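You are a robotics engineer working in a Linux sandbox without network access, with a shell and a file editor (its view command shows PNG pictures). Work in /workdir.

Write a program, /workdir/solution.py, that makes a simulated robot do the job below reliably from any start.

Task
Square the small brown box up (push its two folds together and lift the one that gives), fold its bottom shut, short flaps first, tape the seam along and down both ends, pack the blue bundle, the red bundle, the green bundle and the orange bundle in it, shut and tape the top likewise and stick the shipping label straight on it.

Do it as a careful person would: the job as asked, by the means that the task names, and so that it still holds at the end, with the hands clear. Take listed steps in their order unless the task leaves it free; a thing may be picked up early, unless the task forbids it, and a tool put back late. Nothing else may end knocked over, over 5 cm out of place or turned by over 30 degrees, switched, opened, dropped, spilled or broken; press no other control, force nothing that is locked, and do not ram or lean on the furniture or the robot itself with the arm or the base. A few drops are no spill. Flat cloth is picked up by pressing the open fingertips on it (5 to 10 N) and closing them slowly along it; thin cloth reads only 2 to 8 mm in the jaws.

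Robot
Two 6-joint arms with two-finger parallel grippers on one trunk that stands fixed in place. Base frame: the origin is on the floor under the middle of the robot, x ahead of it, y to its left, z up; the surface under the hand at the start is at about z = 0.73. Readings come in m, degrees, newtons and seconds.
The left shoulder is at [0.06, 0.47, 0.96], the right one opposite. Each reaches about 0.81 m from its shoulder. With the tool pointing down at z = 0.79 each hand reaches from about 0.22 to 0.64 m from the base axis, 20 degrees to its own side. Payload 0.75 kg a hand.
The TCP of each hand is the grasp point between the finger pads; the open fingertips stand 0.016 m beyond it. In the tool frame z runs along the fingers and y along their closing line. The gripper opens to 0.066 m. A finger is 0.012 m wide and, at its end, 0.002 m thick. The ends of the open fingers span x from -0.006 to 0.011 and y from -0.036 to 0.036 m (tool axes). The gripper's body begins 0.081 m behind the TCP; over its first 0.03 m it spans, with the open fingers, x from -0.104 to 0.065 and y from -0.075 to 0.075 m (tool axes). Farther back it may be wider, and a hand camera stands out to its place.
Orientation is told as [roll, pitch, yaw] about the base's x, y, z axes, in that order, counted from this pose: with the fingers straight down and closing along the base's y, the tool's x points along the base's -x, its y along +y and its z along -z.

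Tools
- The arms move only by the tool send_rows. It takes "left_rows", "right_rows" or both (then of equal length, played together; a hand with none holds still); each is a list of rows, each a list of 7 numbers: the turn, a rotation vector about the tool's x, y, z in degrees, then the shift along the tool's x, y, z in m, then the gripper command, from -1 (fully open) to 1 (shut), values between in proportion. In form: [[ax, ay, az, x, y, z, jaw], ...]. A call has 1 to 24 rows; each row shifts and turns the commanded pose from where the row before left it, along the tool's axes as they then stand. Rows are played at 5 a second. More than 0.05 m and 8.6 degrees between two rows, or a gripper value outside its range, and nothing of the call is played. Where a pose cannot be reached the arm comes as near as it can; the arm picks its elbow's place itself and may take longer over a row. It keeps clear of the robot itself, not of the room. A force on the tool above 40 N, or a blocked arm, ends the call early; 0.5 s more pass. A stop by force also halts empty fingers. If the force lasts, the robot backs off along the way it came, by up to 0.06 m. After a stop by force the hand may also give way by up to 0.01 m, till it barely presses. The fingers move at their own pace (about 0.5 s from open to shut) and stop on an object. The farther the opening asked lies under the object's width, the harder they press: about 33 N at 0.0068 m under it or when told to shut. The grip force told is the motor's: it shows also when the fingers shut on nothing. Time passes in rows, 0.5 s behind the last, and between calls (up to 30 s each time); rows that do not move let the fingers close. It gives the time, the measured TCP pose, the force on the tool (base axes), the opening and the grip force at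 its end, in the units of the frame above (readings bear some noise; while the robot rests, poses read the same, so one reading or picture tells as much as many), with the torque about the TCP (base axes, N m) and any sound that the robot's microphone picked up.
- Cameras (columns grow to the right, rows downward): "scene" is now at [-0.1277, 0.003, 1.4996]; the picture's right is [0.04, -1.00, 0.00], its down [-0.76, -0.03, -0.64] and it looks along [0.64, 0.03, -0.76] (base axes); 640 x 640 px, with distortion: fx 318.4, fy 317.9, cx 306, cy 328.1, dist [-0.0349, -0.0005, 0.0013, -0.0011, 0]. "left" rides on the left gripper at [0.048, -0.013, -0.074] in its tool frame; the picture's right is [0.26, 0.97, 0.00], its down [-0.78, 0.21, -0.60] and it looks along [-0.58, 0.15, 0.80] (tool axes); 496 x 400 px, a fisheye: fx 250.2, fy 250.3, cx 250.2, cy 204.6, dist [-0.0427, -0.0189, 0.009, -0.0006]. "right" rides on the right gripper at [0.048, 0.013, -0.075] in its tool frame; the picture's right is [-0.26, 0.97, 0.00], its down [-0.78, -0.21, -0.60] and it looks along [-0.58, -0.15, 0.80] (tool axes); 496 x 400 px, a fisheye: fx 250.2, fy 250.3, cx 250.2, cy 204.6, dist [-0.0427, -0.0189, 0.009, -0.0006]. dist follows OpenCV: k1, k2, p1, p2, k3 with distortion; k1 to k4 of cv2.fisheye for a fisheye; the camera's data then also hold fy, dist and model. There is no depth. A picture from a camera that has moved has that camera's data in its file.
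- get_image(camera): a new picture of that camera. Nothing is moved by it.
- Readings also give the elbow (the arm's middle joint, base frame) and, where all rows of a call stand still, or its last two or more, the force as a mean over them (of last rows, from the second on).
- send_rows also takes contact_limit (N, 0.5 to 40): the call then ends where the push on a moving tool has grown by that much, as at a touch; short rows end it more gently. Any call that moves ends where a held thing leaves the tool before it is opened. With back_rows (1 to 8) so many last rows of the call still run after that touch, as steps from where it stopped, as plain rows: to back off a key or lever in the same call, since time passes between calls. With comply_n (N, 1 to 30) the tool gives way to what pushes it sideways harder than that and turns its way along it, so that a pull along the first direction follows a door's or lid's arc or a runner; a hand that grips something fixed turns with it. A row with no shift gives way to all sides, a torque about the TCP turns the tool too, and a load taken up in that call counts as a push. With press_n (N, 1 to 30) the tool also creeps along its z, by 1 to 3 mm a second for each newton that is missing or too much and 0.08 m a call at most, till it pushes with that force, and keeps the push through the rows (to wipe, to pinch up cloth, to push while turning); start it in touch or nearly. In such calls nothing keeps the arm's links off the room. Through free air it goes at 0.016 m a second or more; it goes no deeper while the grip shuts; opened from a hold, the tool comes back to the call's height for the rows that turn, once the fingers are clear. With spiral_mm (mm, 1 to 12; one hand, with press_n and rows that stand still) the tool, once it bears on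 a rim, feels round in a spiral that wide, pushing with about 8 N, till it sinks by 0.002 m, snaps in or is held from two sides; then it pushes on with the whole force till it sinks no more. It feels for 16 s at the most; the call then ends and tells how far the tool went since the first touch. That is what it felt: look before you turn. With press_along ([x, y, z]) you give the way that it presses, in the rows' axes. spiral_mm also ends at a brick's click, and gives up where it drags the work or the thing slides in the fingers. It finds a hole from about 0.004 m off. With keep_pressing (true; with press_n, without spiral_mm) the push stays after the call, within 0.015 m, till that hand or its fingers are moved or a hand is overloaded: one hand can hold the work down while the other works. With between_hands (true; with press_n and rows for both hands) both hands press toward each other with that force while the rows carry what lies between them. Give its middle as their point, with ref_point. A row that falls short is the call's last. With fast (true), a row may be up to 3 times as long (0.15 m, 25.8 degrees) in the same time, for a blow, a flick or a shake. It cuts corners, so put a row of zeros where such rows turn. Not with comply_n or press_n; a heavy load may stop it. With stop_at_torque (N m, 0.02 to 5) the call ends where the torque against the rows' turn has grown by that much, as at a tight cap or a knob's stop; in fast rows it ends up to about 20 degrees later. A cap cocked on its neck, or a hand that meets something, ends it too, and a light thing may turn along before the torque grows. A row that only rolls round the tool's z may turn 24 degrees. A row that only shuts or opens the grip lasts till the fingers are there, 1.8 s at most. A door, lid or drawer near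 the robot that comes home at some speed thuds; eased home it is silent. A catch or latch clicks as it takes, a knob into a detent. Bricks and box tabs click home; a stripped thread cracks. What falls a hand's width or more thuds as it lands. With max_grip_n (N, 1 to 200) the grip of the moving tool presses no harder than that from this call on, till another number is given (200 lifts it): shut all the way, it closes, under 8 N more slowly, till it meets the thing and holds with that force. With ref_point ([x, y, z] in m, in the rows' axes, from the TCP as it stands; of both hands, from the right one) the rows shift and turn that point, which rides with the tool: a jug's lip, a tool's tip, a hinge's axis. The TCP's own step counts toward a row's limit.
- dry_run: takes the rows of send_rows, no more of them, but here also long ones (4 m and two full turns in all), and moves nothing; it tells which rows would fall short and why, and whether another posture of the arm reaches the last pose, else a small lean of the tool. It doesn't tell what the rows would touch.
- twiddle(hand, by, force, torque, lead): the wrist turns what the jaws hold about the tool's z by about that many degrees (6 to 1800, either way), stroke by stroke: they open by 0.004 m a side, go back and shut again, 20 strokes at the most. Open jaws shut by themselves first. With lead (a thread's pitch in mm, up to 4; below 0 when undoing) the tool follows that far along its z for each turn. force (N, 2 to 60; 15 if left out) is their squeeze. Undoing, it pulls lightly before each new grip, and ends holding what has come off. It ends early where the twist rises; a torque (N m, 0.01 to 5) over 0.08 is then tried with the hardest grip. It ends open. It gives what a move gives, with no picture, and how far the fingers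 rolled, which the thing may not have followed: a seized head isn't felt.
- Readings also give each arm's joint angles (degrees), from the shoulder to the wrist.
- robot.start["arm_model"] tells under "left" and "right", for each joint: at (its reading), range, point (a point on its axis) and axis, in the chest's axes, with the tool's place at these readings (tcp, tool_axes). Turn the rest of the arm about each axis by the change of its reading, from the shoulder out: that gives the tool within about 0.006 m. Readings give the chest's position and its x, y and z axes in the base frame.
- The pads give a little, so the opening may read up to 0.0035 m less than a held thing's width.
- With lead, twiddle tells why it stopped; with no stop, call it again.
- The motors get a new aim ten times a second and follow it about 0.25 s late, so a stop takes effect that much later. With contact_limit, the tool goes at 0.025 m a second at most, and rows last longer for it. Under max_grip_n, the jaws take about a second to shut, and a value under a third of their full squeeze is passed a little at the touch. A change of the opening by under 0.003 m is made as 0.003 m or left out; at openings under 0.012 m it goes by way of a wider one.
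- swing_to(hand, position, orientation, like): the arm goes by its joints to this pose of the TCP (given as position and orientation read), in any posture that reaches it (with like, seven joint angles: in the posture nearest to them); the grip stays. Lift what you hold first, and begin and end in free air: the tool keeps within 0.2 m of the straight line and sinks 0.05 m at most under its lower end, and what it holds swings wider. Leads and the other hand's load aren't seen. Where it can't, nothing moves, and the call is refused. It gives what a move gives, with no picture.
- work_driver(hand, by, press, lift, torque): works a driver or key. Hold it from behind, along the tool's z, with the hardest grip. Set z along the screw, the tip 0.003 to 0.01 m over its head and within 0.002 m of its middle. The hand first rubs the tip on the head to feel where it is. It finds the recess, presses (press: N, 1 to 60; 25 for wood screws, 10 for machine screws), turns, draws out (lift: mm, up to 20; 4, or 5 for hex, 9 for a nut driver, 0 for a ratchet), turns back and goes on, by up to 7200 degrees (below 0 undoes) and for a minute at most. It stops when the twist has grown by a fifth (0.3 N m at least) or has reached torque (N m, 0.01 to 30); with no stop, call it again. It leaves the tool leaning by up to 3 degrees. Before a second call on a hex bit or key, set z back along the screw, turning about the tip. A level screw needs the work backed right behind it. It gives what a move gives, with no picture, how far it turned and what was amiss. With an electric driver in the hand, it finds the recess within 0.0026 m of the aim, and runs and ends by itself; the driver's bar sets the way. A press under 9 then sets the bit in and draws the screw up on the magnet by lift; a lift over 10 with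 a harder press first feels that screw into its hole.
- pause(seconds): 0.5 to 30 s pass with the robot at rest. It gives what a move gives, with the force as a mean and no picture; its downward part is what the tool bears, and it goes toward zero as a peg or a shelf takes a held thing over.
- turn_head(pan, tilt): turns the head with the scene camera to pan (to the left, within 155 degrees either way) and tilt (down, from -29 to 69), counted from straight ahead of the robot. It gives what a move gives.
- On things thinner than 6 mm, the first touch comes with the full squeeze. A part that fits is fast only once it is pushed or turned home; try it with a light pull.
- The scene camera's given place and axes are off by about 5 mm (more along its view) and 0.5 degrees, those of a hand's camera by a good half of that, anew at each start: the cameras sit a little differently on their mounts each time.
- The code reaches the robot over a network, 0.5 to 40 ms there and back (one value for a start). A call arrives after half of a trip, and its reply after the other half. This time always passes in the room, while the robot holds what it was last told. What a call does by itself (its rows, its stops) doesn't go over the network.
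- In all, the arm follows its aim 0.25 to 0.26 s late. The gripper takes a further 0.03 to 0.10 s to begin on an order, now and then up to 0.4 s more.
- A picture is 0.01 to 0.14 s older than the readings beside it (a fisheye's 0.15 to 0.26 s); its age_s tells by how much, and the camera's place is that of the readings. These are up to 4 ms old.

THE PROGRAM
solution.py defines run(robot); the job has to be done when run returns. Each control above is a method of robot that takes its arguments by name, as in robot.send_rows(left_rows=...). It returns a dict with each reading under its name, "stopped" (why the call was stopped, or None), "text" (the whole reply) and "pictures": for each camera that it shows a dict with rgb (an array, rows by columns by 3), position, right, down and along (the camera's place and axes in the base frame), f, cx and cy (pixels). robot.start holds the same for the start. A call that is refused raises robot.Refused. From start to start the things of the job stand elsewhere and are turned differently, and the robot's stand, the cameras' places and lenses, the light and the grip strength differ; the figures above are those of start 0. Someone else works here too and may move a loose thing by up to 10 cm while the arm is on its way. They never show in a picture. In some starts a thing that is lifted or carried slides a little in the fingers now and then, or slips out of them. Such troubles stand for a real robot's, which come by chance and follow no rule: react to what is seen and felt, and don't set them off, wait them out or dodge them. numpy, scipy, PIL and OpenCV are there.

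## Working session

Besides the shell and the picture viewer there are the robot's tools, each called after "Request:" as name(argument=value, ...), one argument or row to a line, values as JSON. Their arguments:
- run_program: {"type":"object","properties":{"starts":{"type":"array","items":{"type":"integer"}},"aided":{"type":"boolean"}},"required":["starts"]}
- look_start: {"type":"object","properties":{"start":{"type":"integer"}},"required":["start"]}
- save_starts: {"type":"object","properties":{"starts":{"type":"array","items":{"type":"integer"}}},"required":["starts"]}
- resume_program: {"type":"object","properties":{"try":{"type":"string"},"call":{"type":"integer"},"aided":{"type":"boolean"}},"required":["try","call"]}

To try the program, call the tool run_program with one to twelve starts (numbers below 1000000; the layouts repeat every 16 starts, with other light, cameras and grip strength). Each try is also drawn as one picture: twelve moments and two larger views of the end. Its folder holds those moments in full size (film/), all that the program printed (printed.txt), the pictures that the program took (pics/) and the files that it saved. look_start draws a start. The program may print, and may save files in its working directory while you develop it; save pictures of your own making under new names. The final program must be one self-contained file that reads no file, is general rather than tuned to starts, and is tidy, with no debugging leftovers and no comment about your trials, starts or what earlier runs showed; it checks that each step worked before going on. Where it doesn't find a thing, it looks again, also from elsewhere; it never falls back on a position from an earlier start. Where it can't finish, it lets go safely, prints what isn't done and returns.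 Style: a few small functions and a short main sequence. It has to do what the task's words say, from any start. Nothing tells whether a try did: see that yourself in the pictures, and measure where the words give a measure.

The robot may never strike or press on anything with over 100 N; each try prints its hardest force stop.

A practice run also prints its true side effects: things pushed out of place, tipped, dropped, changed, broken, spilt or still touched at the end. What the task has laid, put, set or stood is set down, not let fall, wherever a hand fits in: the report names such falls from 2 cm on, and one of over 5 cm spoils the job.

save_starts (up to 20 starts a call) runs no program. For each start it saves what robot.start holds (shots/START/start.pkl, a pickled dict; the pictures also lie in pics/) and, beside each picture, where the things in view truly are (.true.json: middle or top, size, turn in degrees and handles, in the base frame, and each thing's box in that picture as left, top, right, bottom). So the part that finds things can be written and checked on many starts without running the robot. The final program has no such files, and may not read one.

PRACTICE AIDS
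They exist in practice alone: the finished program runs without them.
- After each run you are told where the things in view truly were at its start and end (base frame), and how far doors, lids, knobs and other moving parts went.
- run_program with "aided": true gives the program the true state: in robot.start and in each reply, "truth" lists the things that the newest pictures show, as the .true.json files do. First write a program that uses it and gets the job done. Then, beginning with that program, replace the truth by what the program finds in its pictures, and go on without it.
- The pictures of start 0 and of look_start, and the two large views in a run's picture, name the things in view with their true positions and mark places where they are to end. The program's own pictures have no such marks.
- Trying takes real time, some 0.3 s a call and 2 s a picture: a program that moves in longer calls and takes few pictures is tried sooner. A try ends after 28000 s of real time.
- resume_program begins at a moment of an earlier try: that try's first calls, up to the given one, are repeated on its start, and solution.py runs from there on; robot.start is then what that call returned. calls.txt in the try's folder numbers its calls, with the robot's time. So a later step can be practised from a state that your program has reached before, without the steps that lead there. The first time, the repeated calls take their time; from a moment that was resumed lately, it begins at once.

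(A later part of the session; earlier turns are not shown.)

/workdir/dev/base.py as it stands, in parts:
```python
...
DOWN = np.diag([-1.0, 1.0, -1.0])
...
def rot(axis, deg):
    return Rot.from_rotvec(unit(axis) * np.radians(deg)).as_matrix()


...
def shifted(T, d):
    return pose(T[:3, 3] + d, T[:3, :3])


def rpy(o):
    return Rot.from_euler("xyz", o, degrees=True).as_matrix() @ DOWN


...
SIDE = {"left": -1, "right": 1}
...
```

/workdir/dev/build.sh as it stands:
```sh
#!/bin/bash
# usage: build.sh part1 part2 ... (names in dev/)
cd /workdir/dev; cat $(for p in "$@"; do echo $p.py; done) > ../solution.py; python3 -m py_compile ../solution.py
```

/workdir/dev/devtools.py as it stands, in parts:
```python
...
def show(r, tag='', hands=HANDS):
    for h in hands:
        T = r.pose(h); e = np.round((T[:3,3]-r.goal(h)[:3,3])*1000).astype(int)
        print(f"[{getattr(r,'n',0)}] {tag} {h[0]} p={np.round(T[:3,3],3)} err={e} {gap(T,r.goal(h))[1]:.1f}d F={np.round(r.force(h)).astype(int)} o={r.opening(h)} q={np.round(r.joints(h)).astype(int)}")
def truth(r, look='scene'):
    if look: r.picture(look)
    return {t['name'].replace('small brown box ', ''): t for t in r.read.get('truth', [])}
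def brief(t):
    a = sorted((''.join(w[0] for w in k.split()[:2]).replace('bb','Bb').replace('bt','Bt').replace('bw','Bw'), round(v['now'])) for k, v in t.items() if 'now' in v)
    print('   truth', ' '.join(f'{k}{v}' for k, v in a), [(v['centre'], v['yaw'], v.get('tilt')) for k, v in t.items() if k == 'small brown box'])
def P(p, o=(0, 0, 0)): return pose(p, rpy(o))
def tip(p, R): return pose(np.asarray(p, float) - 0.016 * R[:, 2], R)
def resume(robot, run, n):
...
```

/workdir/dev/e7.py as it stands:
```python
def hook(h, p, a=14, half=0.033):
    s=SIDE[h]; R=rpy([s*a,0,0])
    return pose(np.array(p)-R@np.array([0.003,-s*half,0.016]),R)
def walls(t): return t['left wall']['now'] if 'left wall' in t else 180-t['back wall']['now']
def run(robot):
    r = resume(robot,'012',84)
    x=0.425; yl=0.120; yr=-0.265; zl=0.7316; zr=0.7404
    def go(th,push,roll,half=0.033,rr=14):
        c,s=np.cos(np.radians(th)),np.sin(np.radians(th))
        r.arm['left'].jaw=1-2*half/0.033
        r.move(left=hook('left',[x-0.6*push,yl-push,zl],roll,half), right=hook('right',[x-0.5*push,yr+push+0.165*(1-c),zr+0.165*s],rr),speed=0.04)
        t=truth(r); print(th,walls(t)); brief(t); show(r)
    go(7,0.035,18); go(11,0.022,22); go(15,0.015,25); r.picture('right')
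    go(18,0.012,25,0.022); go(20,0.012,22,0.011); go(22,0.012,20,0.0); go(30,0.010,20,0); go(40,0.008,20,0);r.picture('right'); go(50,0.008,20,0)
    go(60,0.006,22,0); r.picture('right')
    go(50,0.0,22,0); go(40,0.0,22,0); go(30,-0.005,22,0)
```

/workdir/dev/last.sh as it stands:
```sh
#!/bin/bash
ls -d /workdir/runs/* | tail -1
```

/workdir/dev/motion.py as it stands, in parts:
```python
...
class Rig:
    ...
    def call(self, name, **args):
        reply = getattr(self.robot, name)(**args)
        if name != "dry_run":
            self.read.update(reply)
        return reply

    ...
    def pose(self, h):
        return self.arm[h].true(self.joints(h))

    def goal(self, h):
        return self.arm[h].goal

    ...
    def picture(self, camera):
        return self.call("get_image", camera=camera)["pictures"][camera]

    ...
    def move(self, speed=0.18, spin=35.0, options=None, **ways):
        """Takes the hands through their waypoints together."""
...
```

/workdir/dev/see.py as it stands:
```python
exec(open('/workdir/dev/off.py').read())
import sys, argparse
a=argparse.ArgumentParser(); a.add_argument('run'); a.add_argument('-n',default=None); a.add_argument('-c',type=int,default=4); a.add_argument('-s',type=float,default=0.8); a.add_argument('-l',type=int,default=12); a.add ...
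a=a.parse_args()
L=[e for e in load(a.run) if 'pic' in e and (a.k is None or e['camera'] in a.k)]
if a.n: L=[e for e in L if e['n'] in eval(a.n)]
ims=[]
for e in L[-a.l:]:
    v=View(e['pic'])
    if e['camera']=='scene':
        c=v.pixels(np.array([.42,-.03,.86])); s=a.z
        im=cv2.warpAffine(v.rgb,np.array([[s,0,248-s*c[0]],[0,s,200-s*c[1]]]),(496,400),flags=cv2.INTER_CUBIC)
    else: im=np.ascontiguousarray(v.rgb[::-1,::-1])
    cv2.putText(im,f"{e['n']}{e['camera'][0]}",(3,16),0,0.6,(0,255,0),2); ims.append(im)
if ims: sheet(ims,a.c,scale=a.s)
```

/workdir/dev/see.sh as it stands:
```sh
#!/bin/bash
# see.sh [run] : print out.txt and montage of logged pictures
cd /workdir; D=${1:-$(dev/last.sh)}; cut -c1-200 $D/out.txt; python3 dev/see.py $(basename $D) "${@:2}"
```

Request:
resume_program(
  try="012_start15",
  call=84,
  aided=true,
)

```text
start 15: the program ran to its end; ended at 79 s after 29 calls; force stops 0; side effects: none; picture: runs/013_start15/film.png
truly, at the start (base frame, m): small brown box middle [0.446, 0.022, 0.732], turned -90.0 degrees; blue bundle middle [0.291, 0.351, 0.78], turned -101.0 degrees; small brown box inside top [0.391, 0.022, 0.816], turned -90.0 degrees; red bundle middle [0.411, 0.281, 0.78], turned -86.0 degrees; green bundle middle [0.484, 0.33, 0.78], turned -79.0 degrees; orange bundle middle [0.586, 0.354, 0.78], turned 112.0 degrees; shipping label middle [0.521, -0.34, 0.805], turned -90.0 degrees; small brown box left bottom flap middle [0.347, 0.05, 0.739], turned to 0.0 degrees (shut 90.0, open 0.0); small brown box front bottom flap middle [0.343, 0.022, 0.732], turned to 0.0 degrees (shut 90.0, open 0.0); small brown box left wall middle [0.446, 0.05, 0.739], turned to 2.0 degrees (shut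 90.0, open 0.0); small brown box back bottom flap middle [0.343, -0.142, 0.741], turned to 0.0 degrees (shut 90.0, open 0.0); small brown box back wall middle [0.446, -0.142, 0.741], turned to 178.0 degrees (shut 90.0, open 0.0); small brown box left top flap middle [0.545, 0.05, 0.739], turned to 0.0 degrees (shut 90.0, open 0.0); small brown box front top flap middle [0.549, 0.022, 0.732], turned to 0.0 degrees (shut 90.0, open 0.0); small brown box back top flap middle [0.549, -0.142, 0.741], turned to 0.0 degrees (shut 90.0, open 0.0); leaflet middle [0.735, -0.06, 0.863], turned -90.0 degrees
truly, at the end (base frame, m): small brown box middle [0.445, 0.02, 0.732], turned -90.0 degrees; blue bundle middle [0.291, 0.351, 0.78], turned -101.0 degrees; small brown box inside top [0.39, 0.02, 0.816], turned -90.0 degrees; red bundle middle [0.41, 0.314, 0.78], turned -84.0 degrees; green bundle middle [0.484, 0.33, 0.78], turned -79.0 degrees; orange bundle middle [0.586, 0.354, 0.78], turned 112.0 degrees; shipping label middle [0.521, -0.34, 0.805], turned -90.0 degrees; small brown box left wall middle [0.445, 0.048, 0.739], turned to 2.0 degrees (shut 90.0, open 0.0); small brown box left bottom flap middle [0.346, 0.048, 0.738], turned to 0.1 degrees (shut 90.0, open 0.0); small brown box back wall middle [0.444, -0.145, 0.741], turned to 178.0 degrees (shut 90.0, open 0.0); small brown box left top flap middle [0.544, 0.047, 0.738], turned to 0.2 degrees (shut 90.0, open 0.0); small brown box front bottom flap middle [0.342, 0.021, 0.732], turned to 0.2 degrees (shut 90.0, open 0.0); small brown box back bottom flap middle [0.341, -0.144, 0.741], turned to 0.3 degrees (shut 90.0, open 0.0); small brown box front top flap middle [0.547, 0.019, 0.732], turned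 to 0.1 degrees (shut 90.0, open 0.0); small brown box back top flap middle [0.547, -0.145, 0.741], turned to 0.4 degrees (shut 90.0, open 0.0); label feeder middle [0.547, -0.34, 0.767], turned -90.0 degrees
truly, parts that move: small brown box left bottom flap turns from 90 (shut) to 0 (open) degrees: 0 at the start, 0 to 0.1 on the way, 0.1 at the end; small brown box front bottom flap turns from 90 (shut) to 0 (open) degrees: 0 at the start, 0 to 0.2 on the way, 0.2 at the end; small brown box left wall turns from 90 (shut) to 0 (open) degrees: 2 at the start, 2 to 8.4 on the way, 2 at the end; small brown box back bottom flap turns from 90 (shut) to 0 (open) degrees: 0 at the start, 0 to 0.3 on the way, 0.3 at the end; small brown box back wall turns from 90 (shut) to 0 (open) degrees: 178 at the start, 171.6 to 178 on the way, 178 at the end; small brown box left top flap turns from 90 (shut) to 0 (open) degrees: 0 at the start, 0 to 0.2 on the way, 0.2 at the end; small brown box front top flap turns from 90 (shut) to 0 (open) degrees: 0 at the start, 0 to 0.1 on the way, 0.1 at the end; small brown box back top flap turns from 90 (shut) to 0 (open) degrees: 0 at the start, 0 to 0.4 on the way, 0.4 at the end
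```

```bash
cd /workdir && dev/see.sh "" -l 16 -s 0.7
```

```text
7 7.4
   truth Bb0 Bt0 Bw173 fb0 ft0 lb0 lt0 lw7 rb0 [([0.439, 0.011, 0.732], -91.0, 0)]
[86]  l p=[0.43  0.09  0.754] err=[23 31 -3] 2.9d F=[6 9 4] o=0.0661 q=[42 45 83 17 42 32]
[86]  r p=[ 0.424 -0.23   0.78 ] err=[ 14 -30  -4] 2.2d F=[  6 -11  -5] o=0.0661 q=[ 29  30 105  17  39  17]
11 8.0
   truth Bb0 Bt0 Bw172 fb0 ft0 lb0 lt0 lw8 rb0 [([0.439, 0.011, 0.735], -92.0, 1)]
[88]  l p=[0.429 0.093 0.757] err=[15 20 -2] 1.9d F=[6 4 1] o=0.066 q=[40 43 87 25 38 23]
[88]  r p=[ 0.422 -0.229  0.791] err=[  5 -17  -4] 1.3d F=[ 0 -8 -4] o=0.066 q=[ 29  29 106  17  41  16]
15 8.0
   truth Bb0 Bt0 Bw172 fb0 ft0 lb0 lt0 lw8 rb0 [([0.439, 0.012, 0.738], -91.0, 3)]
[90]  l p=[0.43  0.096 0.759] err=[11 14 -2] 1.3d F=[6 0 0] o=0.066 q=[38 42 90 32 36 15]
[90]  r p=[ 0.423 -0.228  0.804] err=[  3 -12  -3] 0.9d F=[-2 -7 -4] o=0.066 q=[ 28  27 105  17  43  16]
18 8.4
   truth Bb0 Bt0 Bw172 fb0 ft0 lb0 lt0 lw8 rb0 [([0.44, 0.008, 0.741], -91.0, 4)]
[93]  l p=[0.429 0.103 0.754] err=[ 8  8 -1] 1.0d F=[ 7 -2 -2] o=0.0445 q=[38 42 91 33 35 13]
[93]  r p=[ 0.428 -0.231  0.813] err=[  6 -14  -2] 1.1d F=[ 0 -6 -5] o=0.066 q=[ 28  26 104  16  44  17]
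20 5.3
   truth Bb0 Bt0 Bw175 fb0 ft0 lb0 lt0 lw5 rb0 [([0.44, 0.009, 0.744], -91.0, 7)]
[95]  l p=[0.43  0.112 0.752] err=[9 9 1] 1.3d F=[-1  4  3] o=0.0219 q=[38 42 91 29 36 16]
[95]  r p=[ 0.428 -0.23   0.818] err=[  6 -15  -3] 1.4d F=[ 0 -8 -4] o=0.066 q=[ 28  26 104  16  45  18]
22 2.0
   truth Bb0 Bt0 Bw178 fb0 ft0 lb0 lt0 lw2 [([0.442, 0.011, 0.748], -91.0, 9)]
[97]  l p=[0.434 0.122 0.752] err=[13  9  6] 1.7d F=[6 0 2] o=0.0 q=[37 41 92 27 36 18]
[97]  r p=[ 0.428 -0.228  0.823] err=[  6 -15  -2] 1.5d F=[ 0 -9 -4] o=0.066 q=[ 28  25 104  15  46  19]
30 2.0
   truth Bb0 Bt0 Bw178 fb0 ft0 lb0 lt0 lw2 [([0.442, 0.014, 0.754], -90.0, 12)]
[99]  l p=[0.433 0.124 0.752] err=[11  9  6] 1.3d F=[4 3 2] o=0.0 q=[37 41 92 26 37 18]
[99]  r p=[ 0.431 -0.222  0.843] err=[  8 -17  -3] 1.7d F=[ 0 -9 -4] o=0.066 q=[ 29  24 101  14  49  21]
40 2.0
   truth Bb0 Bt0 Bw178 fb0 ft0 lb0 lt0 lw2 [([0.443, 0.017, 0.762], -90.0, 16)]
[101]  l p=[0.433 0.126 0.752] err=[10  8  6] 1.3d F=[6 2 4] o=0.0 q=[37 41 92 26 36 18]
[101]  r p=[ 0.435 -0.213  0.869] err=[ 11 -23  -1] 2.0d F=[  0 -12  -2] o=0.066 q=[30 22 98 13 54 24]
50 2.1
   truth Bb0 Bt0 Bw178 fb0 ft0 lb0 lt0 lw2 rb0 [([0.446, 0.021, 0.767], -89.0, 19)]
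[104]  l p=[0.434 0.128 0.752] err=[11 11  5] 1.5d F=[3 5 6] o=0.0 q=[36 41 92 26 36 18]
[104]  r p=[ 0.443 -0.204  0.889] err=[ 19 -34  -1] 3.1d F=[ -2 -17   1] o=0.0661 q=[31 22 93 11 57 27]
60 2.1
   truth Bb0 Bt0 Bw178 fb0 ft0 lb0 lt0 lw2 rb0 [([0.451, 0.029, 0.773], -88.0, 22)]
[106]  l p=[0.437 0.134 0.752] err=[13 14  6] 1.7d F=[4 5 7] o=0.0 q=[35 41 94 30 35 14]
[106]  r p=[ 0.452 -0.19   0.907] err=[ 27 -42   0] 4.2d F=[ -6 -23   6] o=0.0661 q=[32 23 88 10 61 31]
50 2.0
   truth Bb0 Bt0 Bw178 fb0 ft0 lb0 lt0 lw2 rb0 [([0.447, 0.029, 0.768], -90.0, 19)]
[109]  l p=[0.438 0.136 0.753] err=[10 10  6] 1.4d F=[3 4 4] o=0.0 q=[35 41 94 30 36 12]
[109]  r p=[ 0.438 -0.195  0.891] err=[ 10 -17   1] 1.4d F=[ 8 -2  2] o=0.066 q=[32 22 93 13 58 26]
40 2.0
   truth Bb0 Bt0 Bw178 fb0 ft0 lb0 lt0 lw2 rb0 [([0.445, 0.02, 0.732], -90.0, 0)]
[111]  l p=[0.431 0.127 0.753] err=[3 1 7] 0.8d F=[ 0 -1  1] o=0.0 q=[36 41 94 31 35 12]
[111]  r p=[ 0.427 -0.196  0.871] err=[-1  2  1] 0.6d F=[ 7  5 -2] o=0.066 q=[31 22 98 15 53 23]
30 2.0
   truth Bb0 Bt0 Bw178 fb0 ft0 lb0 lt0 lw2 rb0 [([0.445, 0.02, 0.732], -90.0, 0)]
[113]  l p=[0.432 0.129 0.753] err=[ 1 -2  7] 0.9d F=[ 2 -2  0] o=0.0 q=[36 41 94 31 36 12]
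[113]  r p=[ 0.43  -0.217  0.848] err=[-1  3  1] 0.9d F=[1 1 4] o=0.066 q=[ 29  23 101  16  49  19]
```

View /tmp/m.png

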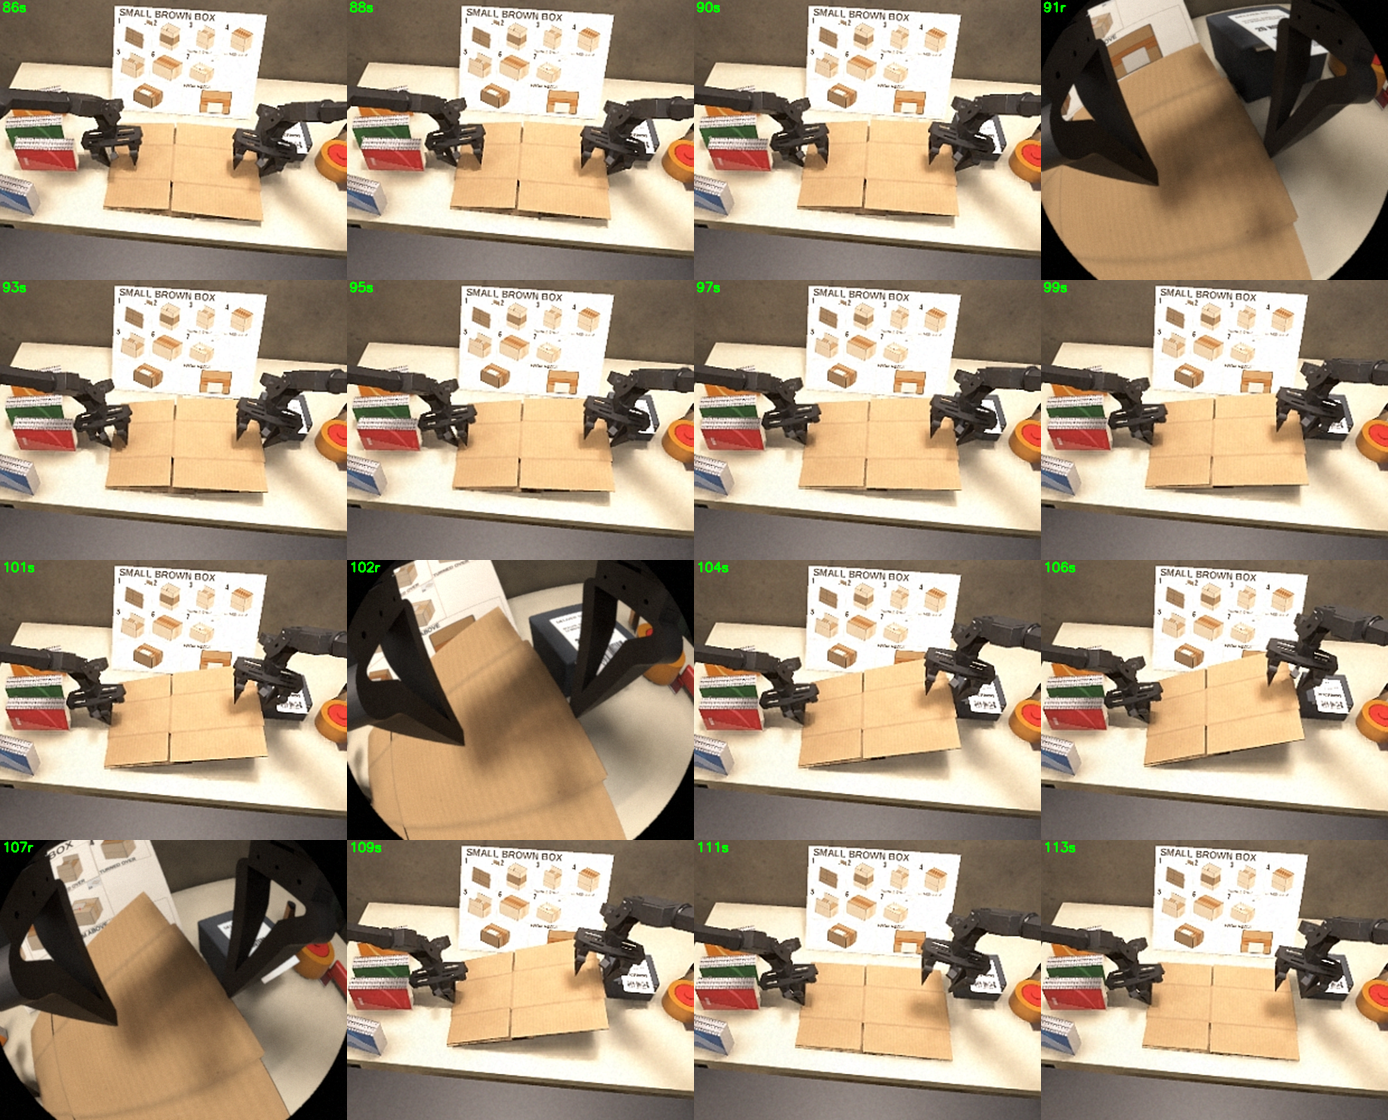

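```bash
cd /workdir && python3 - <<'EOF'
s=open('dev/e7.py').read()
i=s.index("    go(7,")
s=s[:i]+'''    go(7,0.042,18); go(11,0.04,22); go(15,0.04,25); go(20,0.036,28)
    go(23,0.032,25,0.022); go(26,0.03,22,0.011); go(30,0.025,20,0.0); go(40,0.018,20,0);r.picture('right'); go(50,0.012,20,0)
    go(60,0.008,22,0); r.picture('right')
    go(50,0.0,22,0); go(40,0.0,22,0); go(30,-0.005,22,0)
'''
open('dev/e7.py','w').write(s)
EOF
dev/build.sh base motion devtools e7
```

```text
(no output)
```

Request:
resume_program(
  try="012_start15",
  call=84,
  aided=true,
)

```text
start 15: the program ran to its end; ended at 79 s after 28 calls; force stops 0; side effects: ship red is still touched; picture: runs/014_start15/film.png
truly, at the start (base frame, m): small brown box middle [0.446, 0.022, 0.732], turned -90.0 degrees; blue bundle middle [0.291, 0.351, 0.78], turned -101.0 degrees; small brown box inside top [0.391, 0.022, 0.816], turned -90.0 degrees; red bundle middle [0.411, 0.281, 0.78], turned -86.0 degrees; green bundle middle [0.484, 0.33, 0.78], turned -79.0 degrees; orange bundle middle [0.586, 0.354, 0.78], turned 112.0 degrees; shipping label middle [0.521, -0.34, 0.805], turned -90.0 degrees; small brown box left bottom flap middle [0.347, 0.05, 0.739], turned to 0.0 degrees (shut 90.0, open 0.0); small brown box front bottom flap middle [0.343, 0.022, 0.732], turned to 0.0 degrees (shut 90.0, open 0.0); small brown box left wall middle [0.446, 0.05, 0.739], turned to 2.0 degrees (shut 90.0, open 0.0); small brown box back bottom flap middle [0.343, -0.142, 0.741], turned to 0.0 degrees (shut 90.0, open 0.0); small brown box back wall middle [0.446, -0.142, 0.741], turned to 178.0 degrees (shut 90.0, open 0.0); small brown box left top flap middle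 [0.545, 0.05, 0.739], turned to 0.0 degrees (shut 90.0, open 0.0); small brown box front top flap middle [0.549, 0.022, 0.732], turned to 0.0 degrees (shut 90.0, open 0.0); small brown box back top flap middle [0.549, -0.142, 0.741], turned to 0.0 degrees (shut 90.0, open 0.0); leaflet middle [0.735, -0.06, 0.863], turned -90.0 degrees
truly, at the end (base frame, m): small brown box middle [0.441, 0.007, 0.732], turned -91.0 degrees; blue bundle middle [0.291, 0.351, 0.78], turned -101.0 degrees; small brown box inside top [0.386, 0.008, 0.816], turned -91.0 degrees; red bundle middle [0.41, 0.307, 0.78], turned -85.0 degrees; green bundle middle [0.484, 0.33, 0.78], turned -79.0 degrees; orange bundle middle [0.586, 0.354, 0.78], turned 112.0 degrees; shipping label middle [0.521, -0.34, 0.805], turned -90.0 degrees; small brown box left wall middle [0.441, 0.039, 0.759], turned to 16.5 degrees (shut 90.0, open 0.0); small brown box back wall middle [0.438, -0.151, 0.782], turned to 163.5 degrees (shut 90.0, open 0.0); small brown box left bottom flap middle [0.342, 0.04, 0.759], turned to 0.0 degrees (shut 90.0, open 0.0); small brown box back bottom flap middle [0.336, -0.149, 0.782], turned to 0.0 degrees (shut 90.0, open 0.0); small brown box right bottom flap middle [0.339, -0.181, 0.755], turned to -0.0 degrees (shut 90.0, open 0.0); small brown box left top flap middle [0.54, 0.037, 0.759], turned to 0.0 degrees (shut 90.0, open 0.0); small brown box back top flap middle [0.541, -0.153, 0.782], turned to 0.0 degrees (shut 90.0, open 0.0); small brown box front bottom flap middle [0.338, 0.009, 0.732], turned to 0.0 degrees (shut 90.0, open 0.0); label feeder middle [0.547, -0.34, 0.767], turned -90.0 degrees
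truly, parts that move: small brown box left bottom flap turns from 90 (shut) to 0 (open) degrees: 0 at the start, 0 to 0 on the way, 0 at the end; small brown box front bottom flap turns from 90 (shut) to 0 (open) degrees: 0 at the start, 0 to 0 on the way, 0 at the end; small brown box left wall turns from 90 (shut) to 0 (open) degrees: 2 at the start, 2 to 60.1 on the way, 16.5 at the end; small brown box back bottom flap turns from 90 (shut) to 0 (open) degrees: 0 at the start, 0 to 0 on the way, 0 at the end; small brown box back wall turns from 90 (shut) to 0 (open) degrees: 178 at the start, 120 to 178 on the way, 163.5 at the end; small brown box left top flap turns from 90 (shut) to 0 (open) degrees: 0 at the start, 0 to 0 on the way, 0 at the end; small brown box front top flap turns from 90 (shut) to 0 (open) degrees: 0 at the start, 0 to 0 on the way, 0 at the end; small brown box back top flap turns from 90 (shut) to 0 (open) degrees: 0 at the start, 0 to 0 on the way, 0 at the end
```

```bash
cd /workdir && dev/see.sh "" -l 12 -s 0.7
```

```text
7 6.8
   truth Bb0 Bt0 Bw173 fb0 ft0 lb0 lt0 lw7 rb0 [([0.439, 0.011, 0.732], -92.0, 0)]
[86]  l p=[0.43  0.089 0.754] err=[27 37 -3] 3.8d F=[ 7 11  5] o=0.0661 q=[42 45 82 16 43 34]
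[86]  r p=[ 0.423 -0.231  0.777] err=[ 16 -37  -7] 3.2d F=[  2 -16  -6] o=0.0661 q=[ 29  30 106  17  39  19]
11 10.8
   truth Bb0 Bt0 Bw169 fb0 lb0 lt0 lw11 rb0 [([0.439, 0.011, 0.732], -92.0, 0)]
[88]  l p=[0.43  0.091 0.756] err=[26 36 -3] 3.6d F=[ 5 13  7] o=0.0661 q=[40 44 86 22 39 27]
[88]  r p=[ 0.422 -0.229  0.789] err=[ 14 -35  -7] 3.2d F=[  0 -16  -4] o=0.0661 q=[ 29  29 105  16  41  20]
15 15.4
   truth Bb0 Bt0 Bw165 fb0 lb0 lt0 lw15 rb0 [([0.439, 0.011, 0.732], -92.0, 0)]
[90]  l p=[0.43  0.094 0.758] err=[27 37 -2] 3.5d F=[ 5 13  7] o=0.0661 q=[39 43 88 28 37 20]
[90]  r p=[ 0.422 -0.226  0.802] err=[ 14 -35  -5] 3.1d F=[ -1 -18  -2] o=0.0661 q=[ 29  27 105  15  43  21]
20 20.5
   truth Bb0 Bt0 Bw160 fb0 lb0 lt0 lw20 rb0 [([0.44, 0.009, 0.732], -92.0, 0)]
[92]  l p=[0.431 0.095 0.759] err=[25 33 -2] 2.9d F=[ 4 15  7] o=0.0661 q=[38 42 91 36 35 12]
[92]  r p=[ 0.424 -0.222  0.816] err=[ 14 -31  -5] 2.8d F=[ -2 -16  -3] o=0.0661 q=[ 30  26 103  14  45  22]
23 16.3
   truth Bb0 Bt0 Bw164 fb0 lb0 lt0 lw16 rb0 [([0.441, 0.009, 0.737], -92.0, 3)]
[94]  l p=[0.433 0.103 0.757] err=[25 28  2] 3.2d F=[-1 12  4] o=0.0473 q=[38 42 91 32 35 16]
[94]  r p=[ 0.425 -0.224  0.822] err=[ 13 -32  -6] 2.7d F=[ -2 -14  -5] o=0.066 q=[ 29  25 103  14  46  22]
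26 5.9
   truth Bb0 Bt0 Bw174 fb0 ft0 lb0 lt0 lw6 rb0 [([0.441, 0.011, 0.748], -91.0, 8)]
[96]  l p=[0.434 0.111 0.753] err=[24 25  2] 2.8d F=[ 4 10  7] o=0.0262 q=[38 42 91 28 36 19]
[96]  r p=[ 0.427 -0.224  0.83 ] err=[ 14 -34  -6] 2.9d F=[ -2 -17  -4] o=0.0661 q=[ 29  25 102  14  48  22]
30 31.6
   truth Bb0 Bt0 Bw148 fb0 lb0 lt0 lw32 rb0 [([0.442, 0.009, 0.732], -92.0, 0)]
[98]  l p=[0.435 0.122 0.753] err=[22 21  6] 2.6d F=[8 4 4] o=0.0 q=[37 41 91 25 36 21]
[98]  r p=[ 0.426 -0.21   0.845] err=[ 10 -20  -1] 1.5d F=[ 0 -8 -2] o=0.066 q=[ 31  24 101  14  49  23]
40 42.7
   truth Bb0 Bt0 Bw137 fb0 lb0 lt0 lw43 rb0 [([0.442, 0.008, 0.732], -92.0, 0)]
[100]  l p=[0.434 0.122 0.753] err=[17 15  7] 2.1d F=[6 4 3] o=0.0 q=[37 41 92 26 36 19]
[100]  r p=[ 0.425 -0.191  0.871] err=[  6 -10   1] 0.8d F=[ 0 -6 -3] o=0.066 q=[33 23 97 14 53 25]
50 51.7
   truth Bb0 Bt0 Bw128 lb0 lt0 lw52 rb0 rt0 rw52 [([0.441, 0.007, 0.732], -91.0, 0)]
[103]  l p=[0.434 0.122 0.753] err=[13  8  7] 1.7d F=[7 0 3] o=0.0 q=[37 41 92 26 36 18]
[103]  r p=[ 0.425 -0.172  0.891] err=[ 3 -6  0] 0.7d F=[-1 -5 -4] o=0.066 q=[35 22 93 13 57 28]
60 60.1
   truth Bb0 Bt0 Bw120 lb0 lt0 lw60 rb0 rt0 rw60 [([0.441, 0.006, 0.733], -91.0, 1)]
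[105]  l p=[0.434 0.123 0.753] err=[10  5  7] 1.6d F=[ 7 -2  3] o=0.0 q=[36 41 93 30 35 14]
[105]  r p=[ 0.426 -0.151  0.907] err=[ 2 -5  0] 0.6d F=[-7 -9  1] o=0.066 q=[37 24 88 12 61 31]
50 48.4
   truth Bb0 Bt0 Bw132 lb0 lt0 lw48 rb0 rt0 rw48 [([0.441, 0.007, 0.735], -91.0, 1)]
[108]  l p=[0.431 0.125 0.752] err=[ 3 -1  5] 1.1d F=[ 5 -4  0] o=0.0 q=[36 41 94 31 35 12]
[108]  r p=[ 0.428 -0.178  0.891] err=[0 0 1] 0.5d F=[7 4 0] o=0.066 q=[34 23 93 13 57 27]
40 27.5
   truth Bb0 Bt0 Bw152 lb0 lt0 lw28 rb0 rt0 rw28 [([0.441, 0.007, 0.732], -91.0, 0)]
[110]  l p=[0.43  0.125 0.752] err=[ 2 -1  5] 1.0d F=[ 4 -4 -1] o=0.0 q=[36 41 94 31 35 12]
[110]  r p=[ 0.428 -0.198  0.87 ] err=[0 1 0] 0.5d F=[ 7  5 -2] o=0.066 q=[31 22 98 15 53 23]
30 16.5
   truth Bb0 Bt0 Bw164 lb0 lt0 lw16 rb0 rt0 rw16 [([0.441, 0.007, 0.732], -91.0, 0)]
[112]  l p=[0.43  0.128 0.751] err=[-1 -3  5] 0.7d F=[ 2 -4 -1] o=0.0 q=[36 41 94 32 36 11]
[112]  r p=[ 0.429 -0.217  0.849] err=[-1  3  2] 0.9d F=[1 2 3] o=0.066 q=[ 29  23 101  16  49  18]
```

View /tmp/m.png

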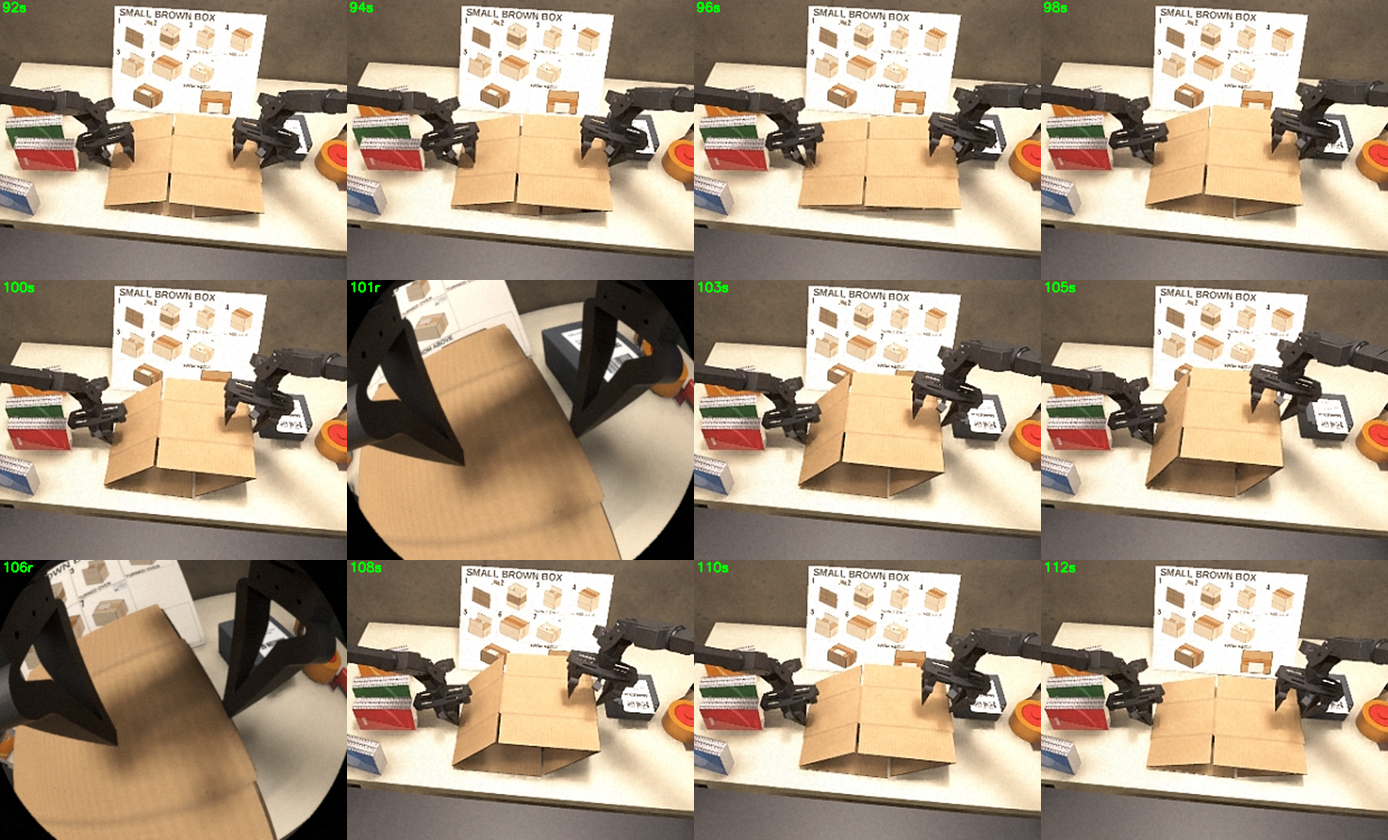

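```bash
cd /workdir && python3 - <<'EOF'
s=open('dev/e7.py').read()
s=s.replace("'012',84","'014',105")
s=s.replace("rr=14):","rr=14,dz=0,left=True):").replace("zr+0.165*s]","zr+0.165*s-dz]")
s=s.replace("r.move(left=hook('left',[x-0.6*push,yl-push,zl],roll,half), right=","r.move(left=hook('left',[x-0.6*push,yl-push,zl-0.004],roll,half) if left else r.goal('left'), right=")
i=s.index("    go(7,")
s=s[:i]+'''    go(64,0.008,36,0); go(72,0.006,42,0); go(80,0.005,42,0,dz=0.010); go(82,0.003,42,0,dz=0.021); r.picture('right')
    r.move(left=shifted(r.goal('left'),[0,0.02,0.0]),speed=0.05); brief(truth(r))
    r.move(left=[shifted(r.goal('left'),[0,0.0,0.12]),P([.35,.33,1.0])]); brief(truth(r))
    for th in [90,100,110,120,130,110,90]: go(th,0.0,0,0,dz=0.021,left=False)
    r.move(right=shifted(r.goal('right'),[0,0,0.008]),speed=0.05); brief(truth(r))
    r.move(right=shifted(r.goal('right'),[0,0,0.04]),speed=0.05); brief(truth(r))
    r.call('pause',seconds=10); brief(truth(r))
'''
open('dev/e7.py','w').write(s)
EOF
dev/build.sh base motion devtools e7
```

```text
(no output)
```

Request:
resume_program(
  try="014_start15",
  call=105,
  aided=true,
)

```text
start 15: the program ran to its end; ended at 107 s after 33 calls; force stops 0; side effects: none; picture: runs/015_start15/film.png
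truly, at the start (base frame, m): small brown box middle [0.446, 0.022, 0.732], turned -90.0 degrees; blue bundle middle [0.291, 0.351, 0.78], turned -101.0 degrees; small brown box inside top [0.391, 0.022, 0.816], turned -90.0 degrees; red bundle middle [0.411, 0.281, 0.78], turned -86.0 degrees; green bundle middle [0.484, 0.33, 0.78], turned -79.0 degrees; orange bundle middle [0.586, 0.354, 0.78], turned 112.0 degrees; shipping label middle [0.521, -0.34, 0.805], turned -90.0 degrees; small brown box left bottom flap middle [0.347, 0.05, 0.739], turned to 0.0 degrees (shut 90.0, open 0.0); small brown box front bottom flap middle [0.343, 0.022, 0.732], turned to 0.0 degrees (shut 90.0, open 0.0); small brown box left wall middle [0.446, 0.05, 0.739], turned to 2.0 degrees (shut 90.0, open 0.0); small brown box back bottom flap middle [0.343, -0.142, 0.741], turned to 0.0 degrees (shut 90.0, open 0.0); small brown box back wall middle [0.446, -0.142, 0.741], turned to 178.0 degrees (shut 90.0, open 0.0); small brown box left top flap middle [0.545, 0.05, 0.739], turned to 0.0 degrees (shut 90.0, open 0.0); small brown box front top flap middle [0.549, 0.022, 0.732], turned to 0.0 degrees (shut 90.0, open 0.0); small brown box back top flap middle [0.549, -0.142, 0.741], turned to 0.0 degrees (shut 90.0, open 0.0); leaflet middle [0.735, -0.06, 0.863], turned -90.0 degrees
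truly, at the end (base frame, m): small brown box middle [0.442, -0.003, 0.732], turned -90.0 degrees; blue bundle middle [0.291, 0.351, 0.78], turned -101.0 degrees; red bundle middle [0.401, 0.338, 0.78], turned -85.0 degrees; green bundle middle [0.484, 0.33, 0.78], turned -79.0 degrees; orange bundle middle [0.586, 0.354, 0.78], turned 112.0 degrees; shipping label middle [0.521, -0.34, 0.805], turned -90.0 degrees; small brown box back wall middle [0.441, -0.041, 0.896], turned to 103.1 degrees (shut 90.0, open 0.0); small brown box back bottom flap middle [0.339, -0.04, 0.896], turned to 0.0 degrees (shut 90.0, open 0.0); small brown box back top flap middle [0.544, -0.041, 0.896], turned to 0.0 degrees (shut 90.0, open 0.0); small brown box right wall middle [0.44, -0.134, 0.814], turned to 76.9 degrees (shut 90.0, open 0.0); small brown box right bottom flap middle [0.342, -0.133, 0.813], turned to -0.0 degrees (shut 90.0, open 0.0); small brown box right top flap middle [0.539, -0.135, 0.813], turned to -0.0 degrees (shut 90.0, open 0.0); small brown box left wall middle [0.442, 0.09, 0.814], turned to 76.9 degrees (shut 90.0, open 0.0); small brown box left bottom flap middle [0.344, 0.091, 0.814], turned to 0.0 degrees (shut 90.0, open 0.0); small brown box left top flap middle [0.541, 0.089, 0.814], turned to 0.0 degrees (shut 90.0, open 0.0); small brown box front bottom flap middle [0.339, -0.003, 0.732], turned to 0.0 degrees (shut 90.0, open 0.0)
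truly, parts that move: small brown box left bottom flap turns from 90 (shut) to 0 (open) degrees: 0 at the start, 0 to 0 on the way, 0 at the end; small brown box front bottom flap turns from 90 (shut) to 0 (open) degrees: 0 at the start, 0 to 0 on the way, 0 at the end; small brown box left wall turns from 90 (shut) to 0 (open) degrees: 2 at the start, 2 to 135 on the way, 76.9 at the end; small brown box back bottom flap turns from 90 (shut) to 0 (open) degrees: 0 at the start, 0 to 0 on the way, 0 at the end; small brown box back wall turns from 90 (shut) to 0 (open) degrees: 178 at the start, 45 to 178 on the way, 103.1 at the end; small brown box left top flap turns from 90 (shut) to 0 (open) degrees: 0 at the start, 0 to 0 on the way, 0 at the end; small brown box front top flap turns from 90 (shut) to 0 (open) degrees: 0 at the start, 0 to 0 on the way, 0 at the end; small brown box back top flap turns from 90 (shut) to 0 (open) degrees: 0 at the start, 0 to 0 on the way, 0 at the end
```

```bash
cd /workdir && dev/see.sh "" -l 16 -s 0.7 -k scene | grep -v ' l p='
```

```text
64 66.3
   truth Bb0 Bt0 Bw114 fb0 lb0 lt0 lw66 rb0 [([0.44, 0.003, 0.733], -91.0, 1)]
[107]  r p=[ 0.427 -0.14   0.913] err=[ 3 -3  1] 0.6d F=[ -7 -10   0] o=0.066 q=[38 25 85 12 62 33]
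72 73.2
   truth Bb0 Bt0 Bw107 fb0 lb0 lt0 lw73 rb0 rw73 [([0.441, 0.002, 0.734], -91.0, 1)]
[109]  r p=[ 0.428 -0.12   0.922] err=[ 3 -4  1] 0.6d F=[-8 -9  0] o=0.066 q=[40 26 80 11 65 36]
80 82.2
   truth Bb0 Bt0 Bw98 fb0 lb0 lt0 lw82 rb0 [([0.441, 0.002, 0.732], -91.0, 0)]
[111]  r p=[ 0.428 -0.098  0.921] err=[ 3 -3  5] 0.7d F=[-7 -9  3] o=0.066 q=[42 29 76 11 66 38]
82 85.8
   truth Bb0 Bt0 Bw94 fb0 lb0 lt0 lw86 rb0 [([0.441, 0.002, 0.732], -91.0, 0)]
[113]  r p=[ 0.428 -0.088  0.923] err=[ 2  4 17] 1.9d F=[-6 -7 13] o=0.066 q=[42 30 75 11 65 38]
   truth Bb0 Bt0 Bw94 fb0 lb0 lt0 lw86 rb0 rt0 rw86 [([0.441, 0.002, 0.732], -91.0, 0)]
   truth Bb0 Bt0 Bw94 fb0 lb0 lt0 lw86 rb0 rt0 rw86 [([0.441, 0.002, 0.732], -90.0, 0)]
90 93.2
   truth Bb0 Bt0 Bw87 fb0 lb0 lt0 lw93 rb0 rt0 rw93 [([0.441, 0.002, 0.732], -90.0, 0)]
[120]  r p=[ 0.428 -0.066  0.924] err=[ 0  5 16] 2.0d F=[-6 -7 10] o=0.0658 q=[44 33 70 11 66 40]
100 103.5
   truth Bb0 Bt0 Bw76 fb0 lb0 lt0 lw104 rb0 rt0 rw104 [([0.441, 0.002, 0.732], -90.0, 0)]
[122]  r p=[ 0.428 -0.037  0.92 ] err=[ 0  6 15] 2.3d F=[-5 -6  8] o=0.0655 q=[46 37 62 10 68 43]
110 113.5
   truth Bb0 Bt0 Bw66 fb0 lb0 lt0 lw114 rb0 rt0 rw114 [([0.441, 0.002, 0.732], -90.0, 0)]
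[124]  r p=[ 0.428 -0.009  0.912] err=[ 0  6 14] 2.2d F=[-6 -6  6] o=0.0655 q=[48 43 54 10 71 46]
120 124.9
   truth Bb0 Bt0 Bw55 fb0 lb0 lt0 lw125 rb0 rt0 rw125 [([0.441, 0.002, 0.732], -90.0, 0)]
[126]  r p=[0.422 0.02  0.896] err=[-6  9 10] 1.8d F=[ -8 -10   4] o=0.0655 q=[51 49 44  9 74 48]
130 135.0
   truth Bb0 Bt0 Bw45 fb0 lb0 lw135 rb0 rt0 rw135 [([0.441, 0.001, 0.732], -91.0, 0)]
[128]  r p=[0.423 0.041 0.878] err=[-5  7  9] 1.5d F=[-10 -11   3] o=0.0657 q=[52 57 33  9 78 50]
110 115.8
   truth Bb0 Bt0 Bw64 fb0 lb0 lt0 lw116 rb0 rt0 rw116 [([0.441, -0.003, 0.732], -91.0, 0)]
[130]  r p=[ 0.423 -0.009  0.909] err=[-5  7 11] 2.0d F=[ 8 10  4] o=0.0657 q=[49 43 55 10 71 45]
90 96.7
   truth Bb0 Bt0 Bw83 fb0 lb0 lt0 lw97 rb0 rt0 rw97 [([0.441, -0.003, 0.732], -91.0, 0)]
[132]  r p=[ 0.423 -0.062  0.923] err=[-5 10 16] 2.3d F=[5 7 8] o=0.0657 q=[45 33 69 11 67 40]
   truth Bb0 Bt0 Bw86 fb0 lb0 lt0 lw94 rb0 rt0 rw94 [([0.442, -0.003, 0.732], -90.0, 0)]
   truth Bb0 Bt0 Bw103 fb0 lb0 lt0 lw77 rb0 rt0 rw77 [([0.442, -0.003, 0.732], -90.0, 0)]
   truth Bb0 Bt0 Bw103 fb0 lb0 lt0 lw77 rb0 rt0 rw77 [([0.442, -0.003, 0.732], -90.0, 0)]
```

View /tmp/m.png

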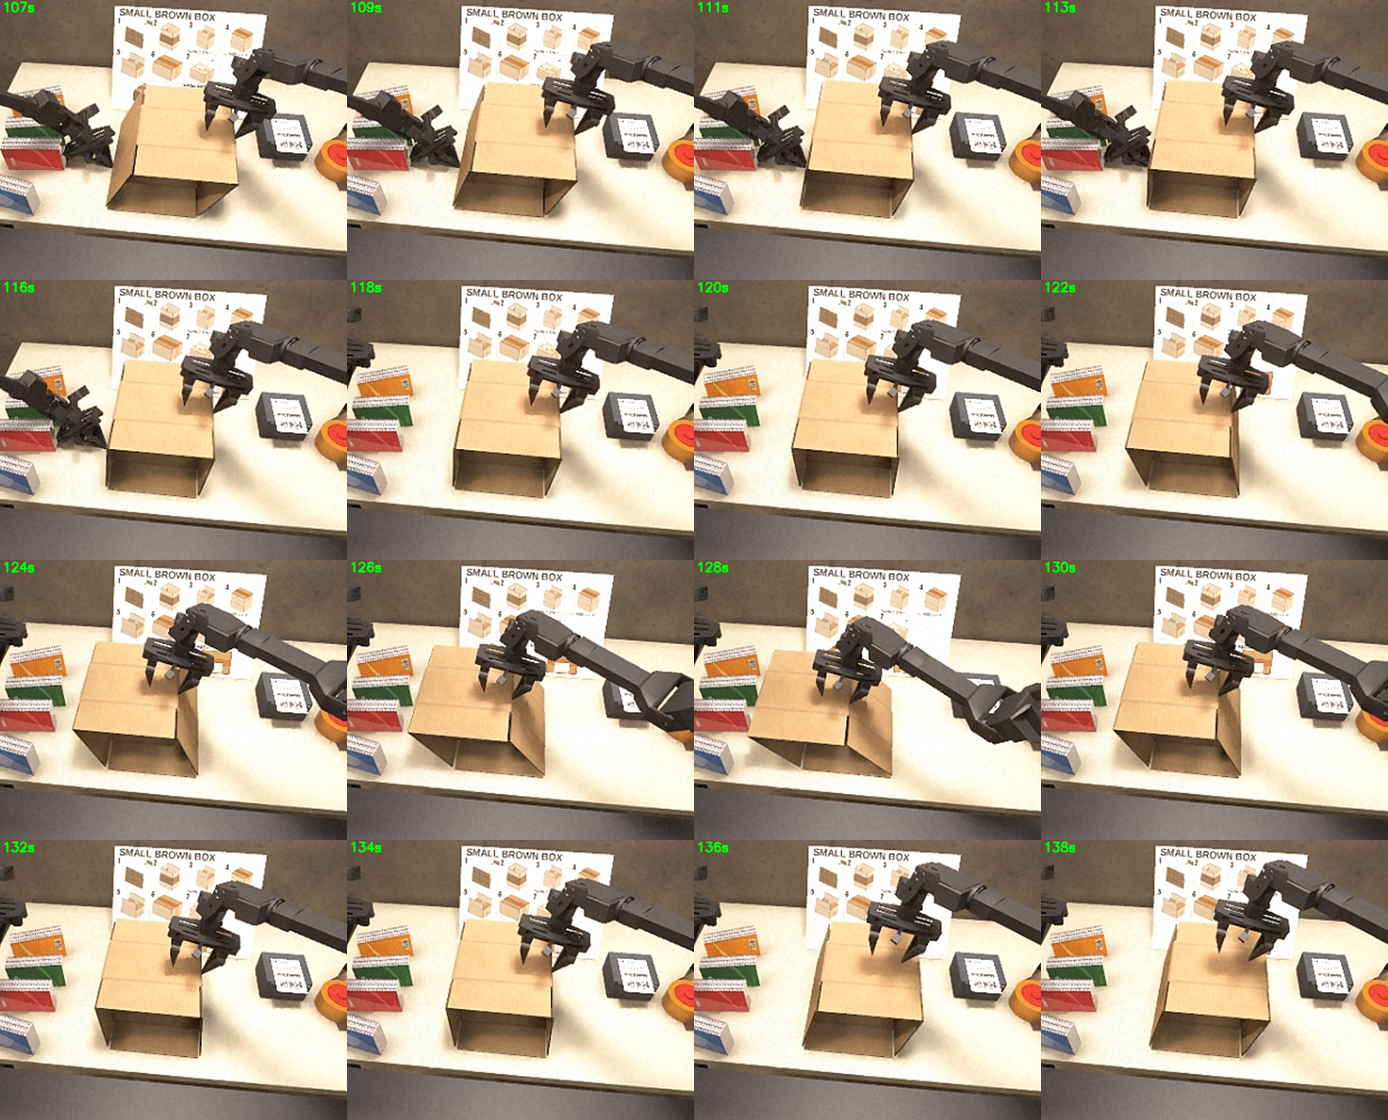

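```bash
cd /workdir
cat > dev/e8.py <<'EOF'
def hook(h, p, a=14, half=0.033):
    s=SIDE[h]; R=rpy([s*a,0,0])
    return pose(np.array(p)-R@np.array([0.003,-s*half,0.016]),R)
def run(robot):
    r = resume(robot,'015',138)
    x=0.425; yr=-0.275; zr=0.7404
    def H(th,dz=0.018):
        c,s=np.cos(np.radians(th)),np.sin(np.radians(th))
        return hook('right',[x,yr+0.165*(1-c),zr+0.165*s-dz],14)
    def rest():
        r.move(right=shifted(r.goal('right'),[0,0,0.05]),speed=0.05); brief(truth(r))
    r.move(right=[H(70,-0.03),H(70)],speed=0.08)
    r.move(right=[H(t) for t in range(75,125,5)],speed=0.1); brief(truth(r))
    r.call('pause',seconds=25)
    r.move(right=[H(t) for t in range(120,80,-5)],speed=0.1); rest()
    r.move(right=[H(70,-0.03),H(70)],speed=0.08)
    r.move(right=[H(t) for t in range(75,125,5)]+[H(t,0.012) for t in range(125,146,5)],speed=0.1); brief(truth(r)); show(r)
    r.move(right=[H(t) for t in range(140,85,-5)],speed=0.1); rest()
    t=truth(r); c=t['small brown box']['centre']
    # top long flap pushed down by the left hand, right holds on top
    r.move(right=hook('right',[c[0]+0.02,c[1]-0.14,0.875],14),speed=0.06); show(r)
    px,pz,y=c[0]-0.061,0.897,c[1]+0.04
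    def F(a,rad=0.06):
        lean=np.clip(a-20,0,75)
        R=rot(Z,-35)@rot(Y,-lean*0.9)@DOWN
        ca,sa=np.cos(np.radians(a)),np.sin(np.radians(a))
        return tip([px-rad*ca-0.004*sa,y,pz-rad*sa+0.004*ca],R)
    r.arm['left'].jaw=1
    r.move(left=[shifted(F(0),[0,0,0.05]),F(-5)])
    for top in (45,90,120,150):
        r.move(left=[F(a) for a in range(0,top+1,5)],speed=0.1); brief(truth(r)); show(r,'',['left'])
        r.move(left=[F(a) for a in range(top,-6,-5)],speed=0.15); brief(truth(r))
EOF
dev/build.sh base motion devtools e8
```

```text
(no output)
```

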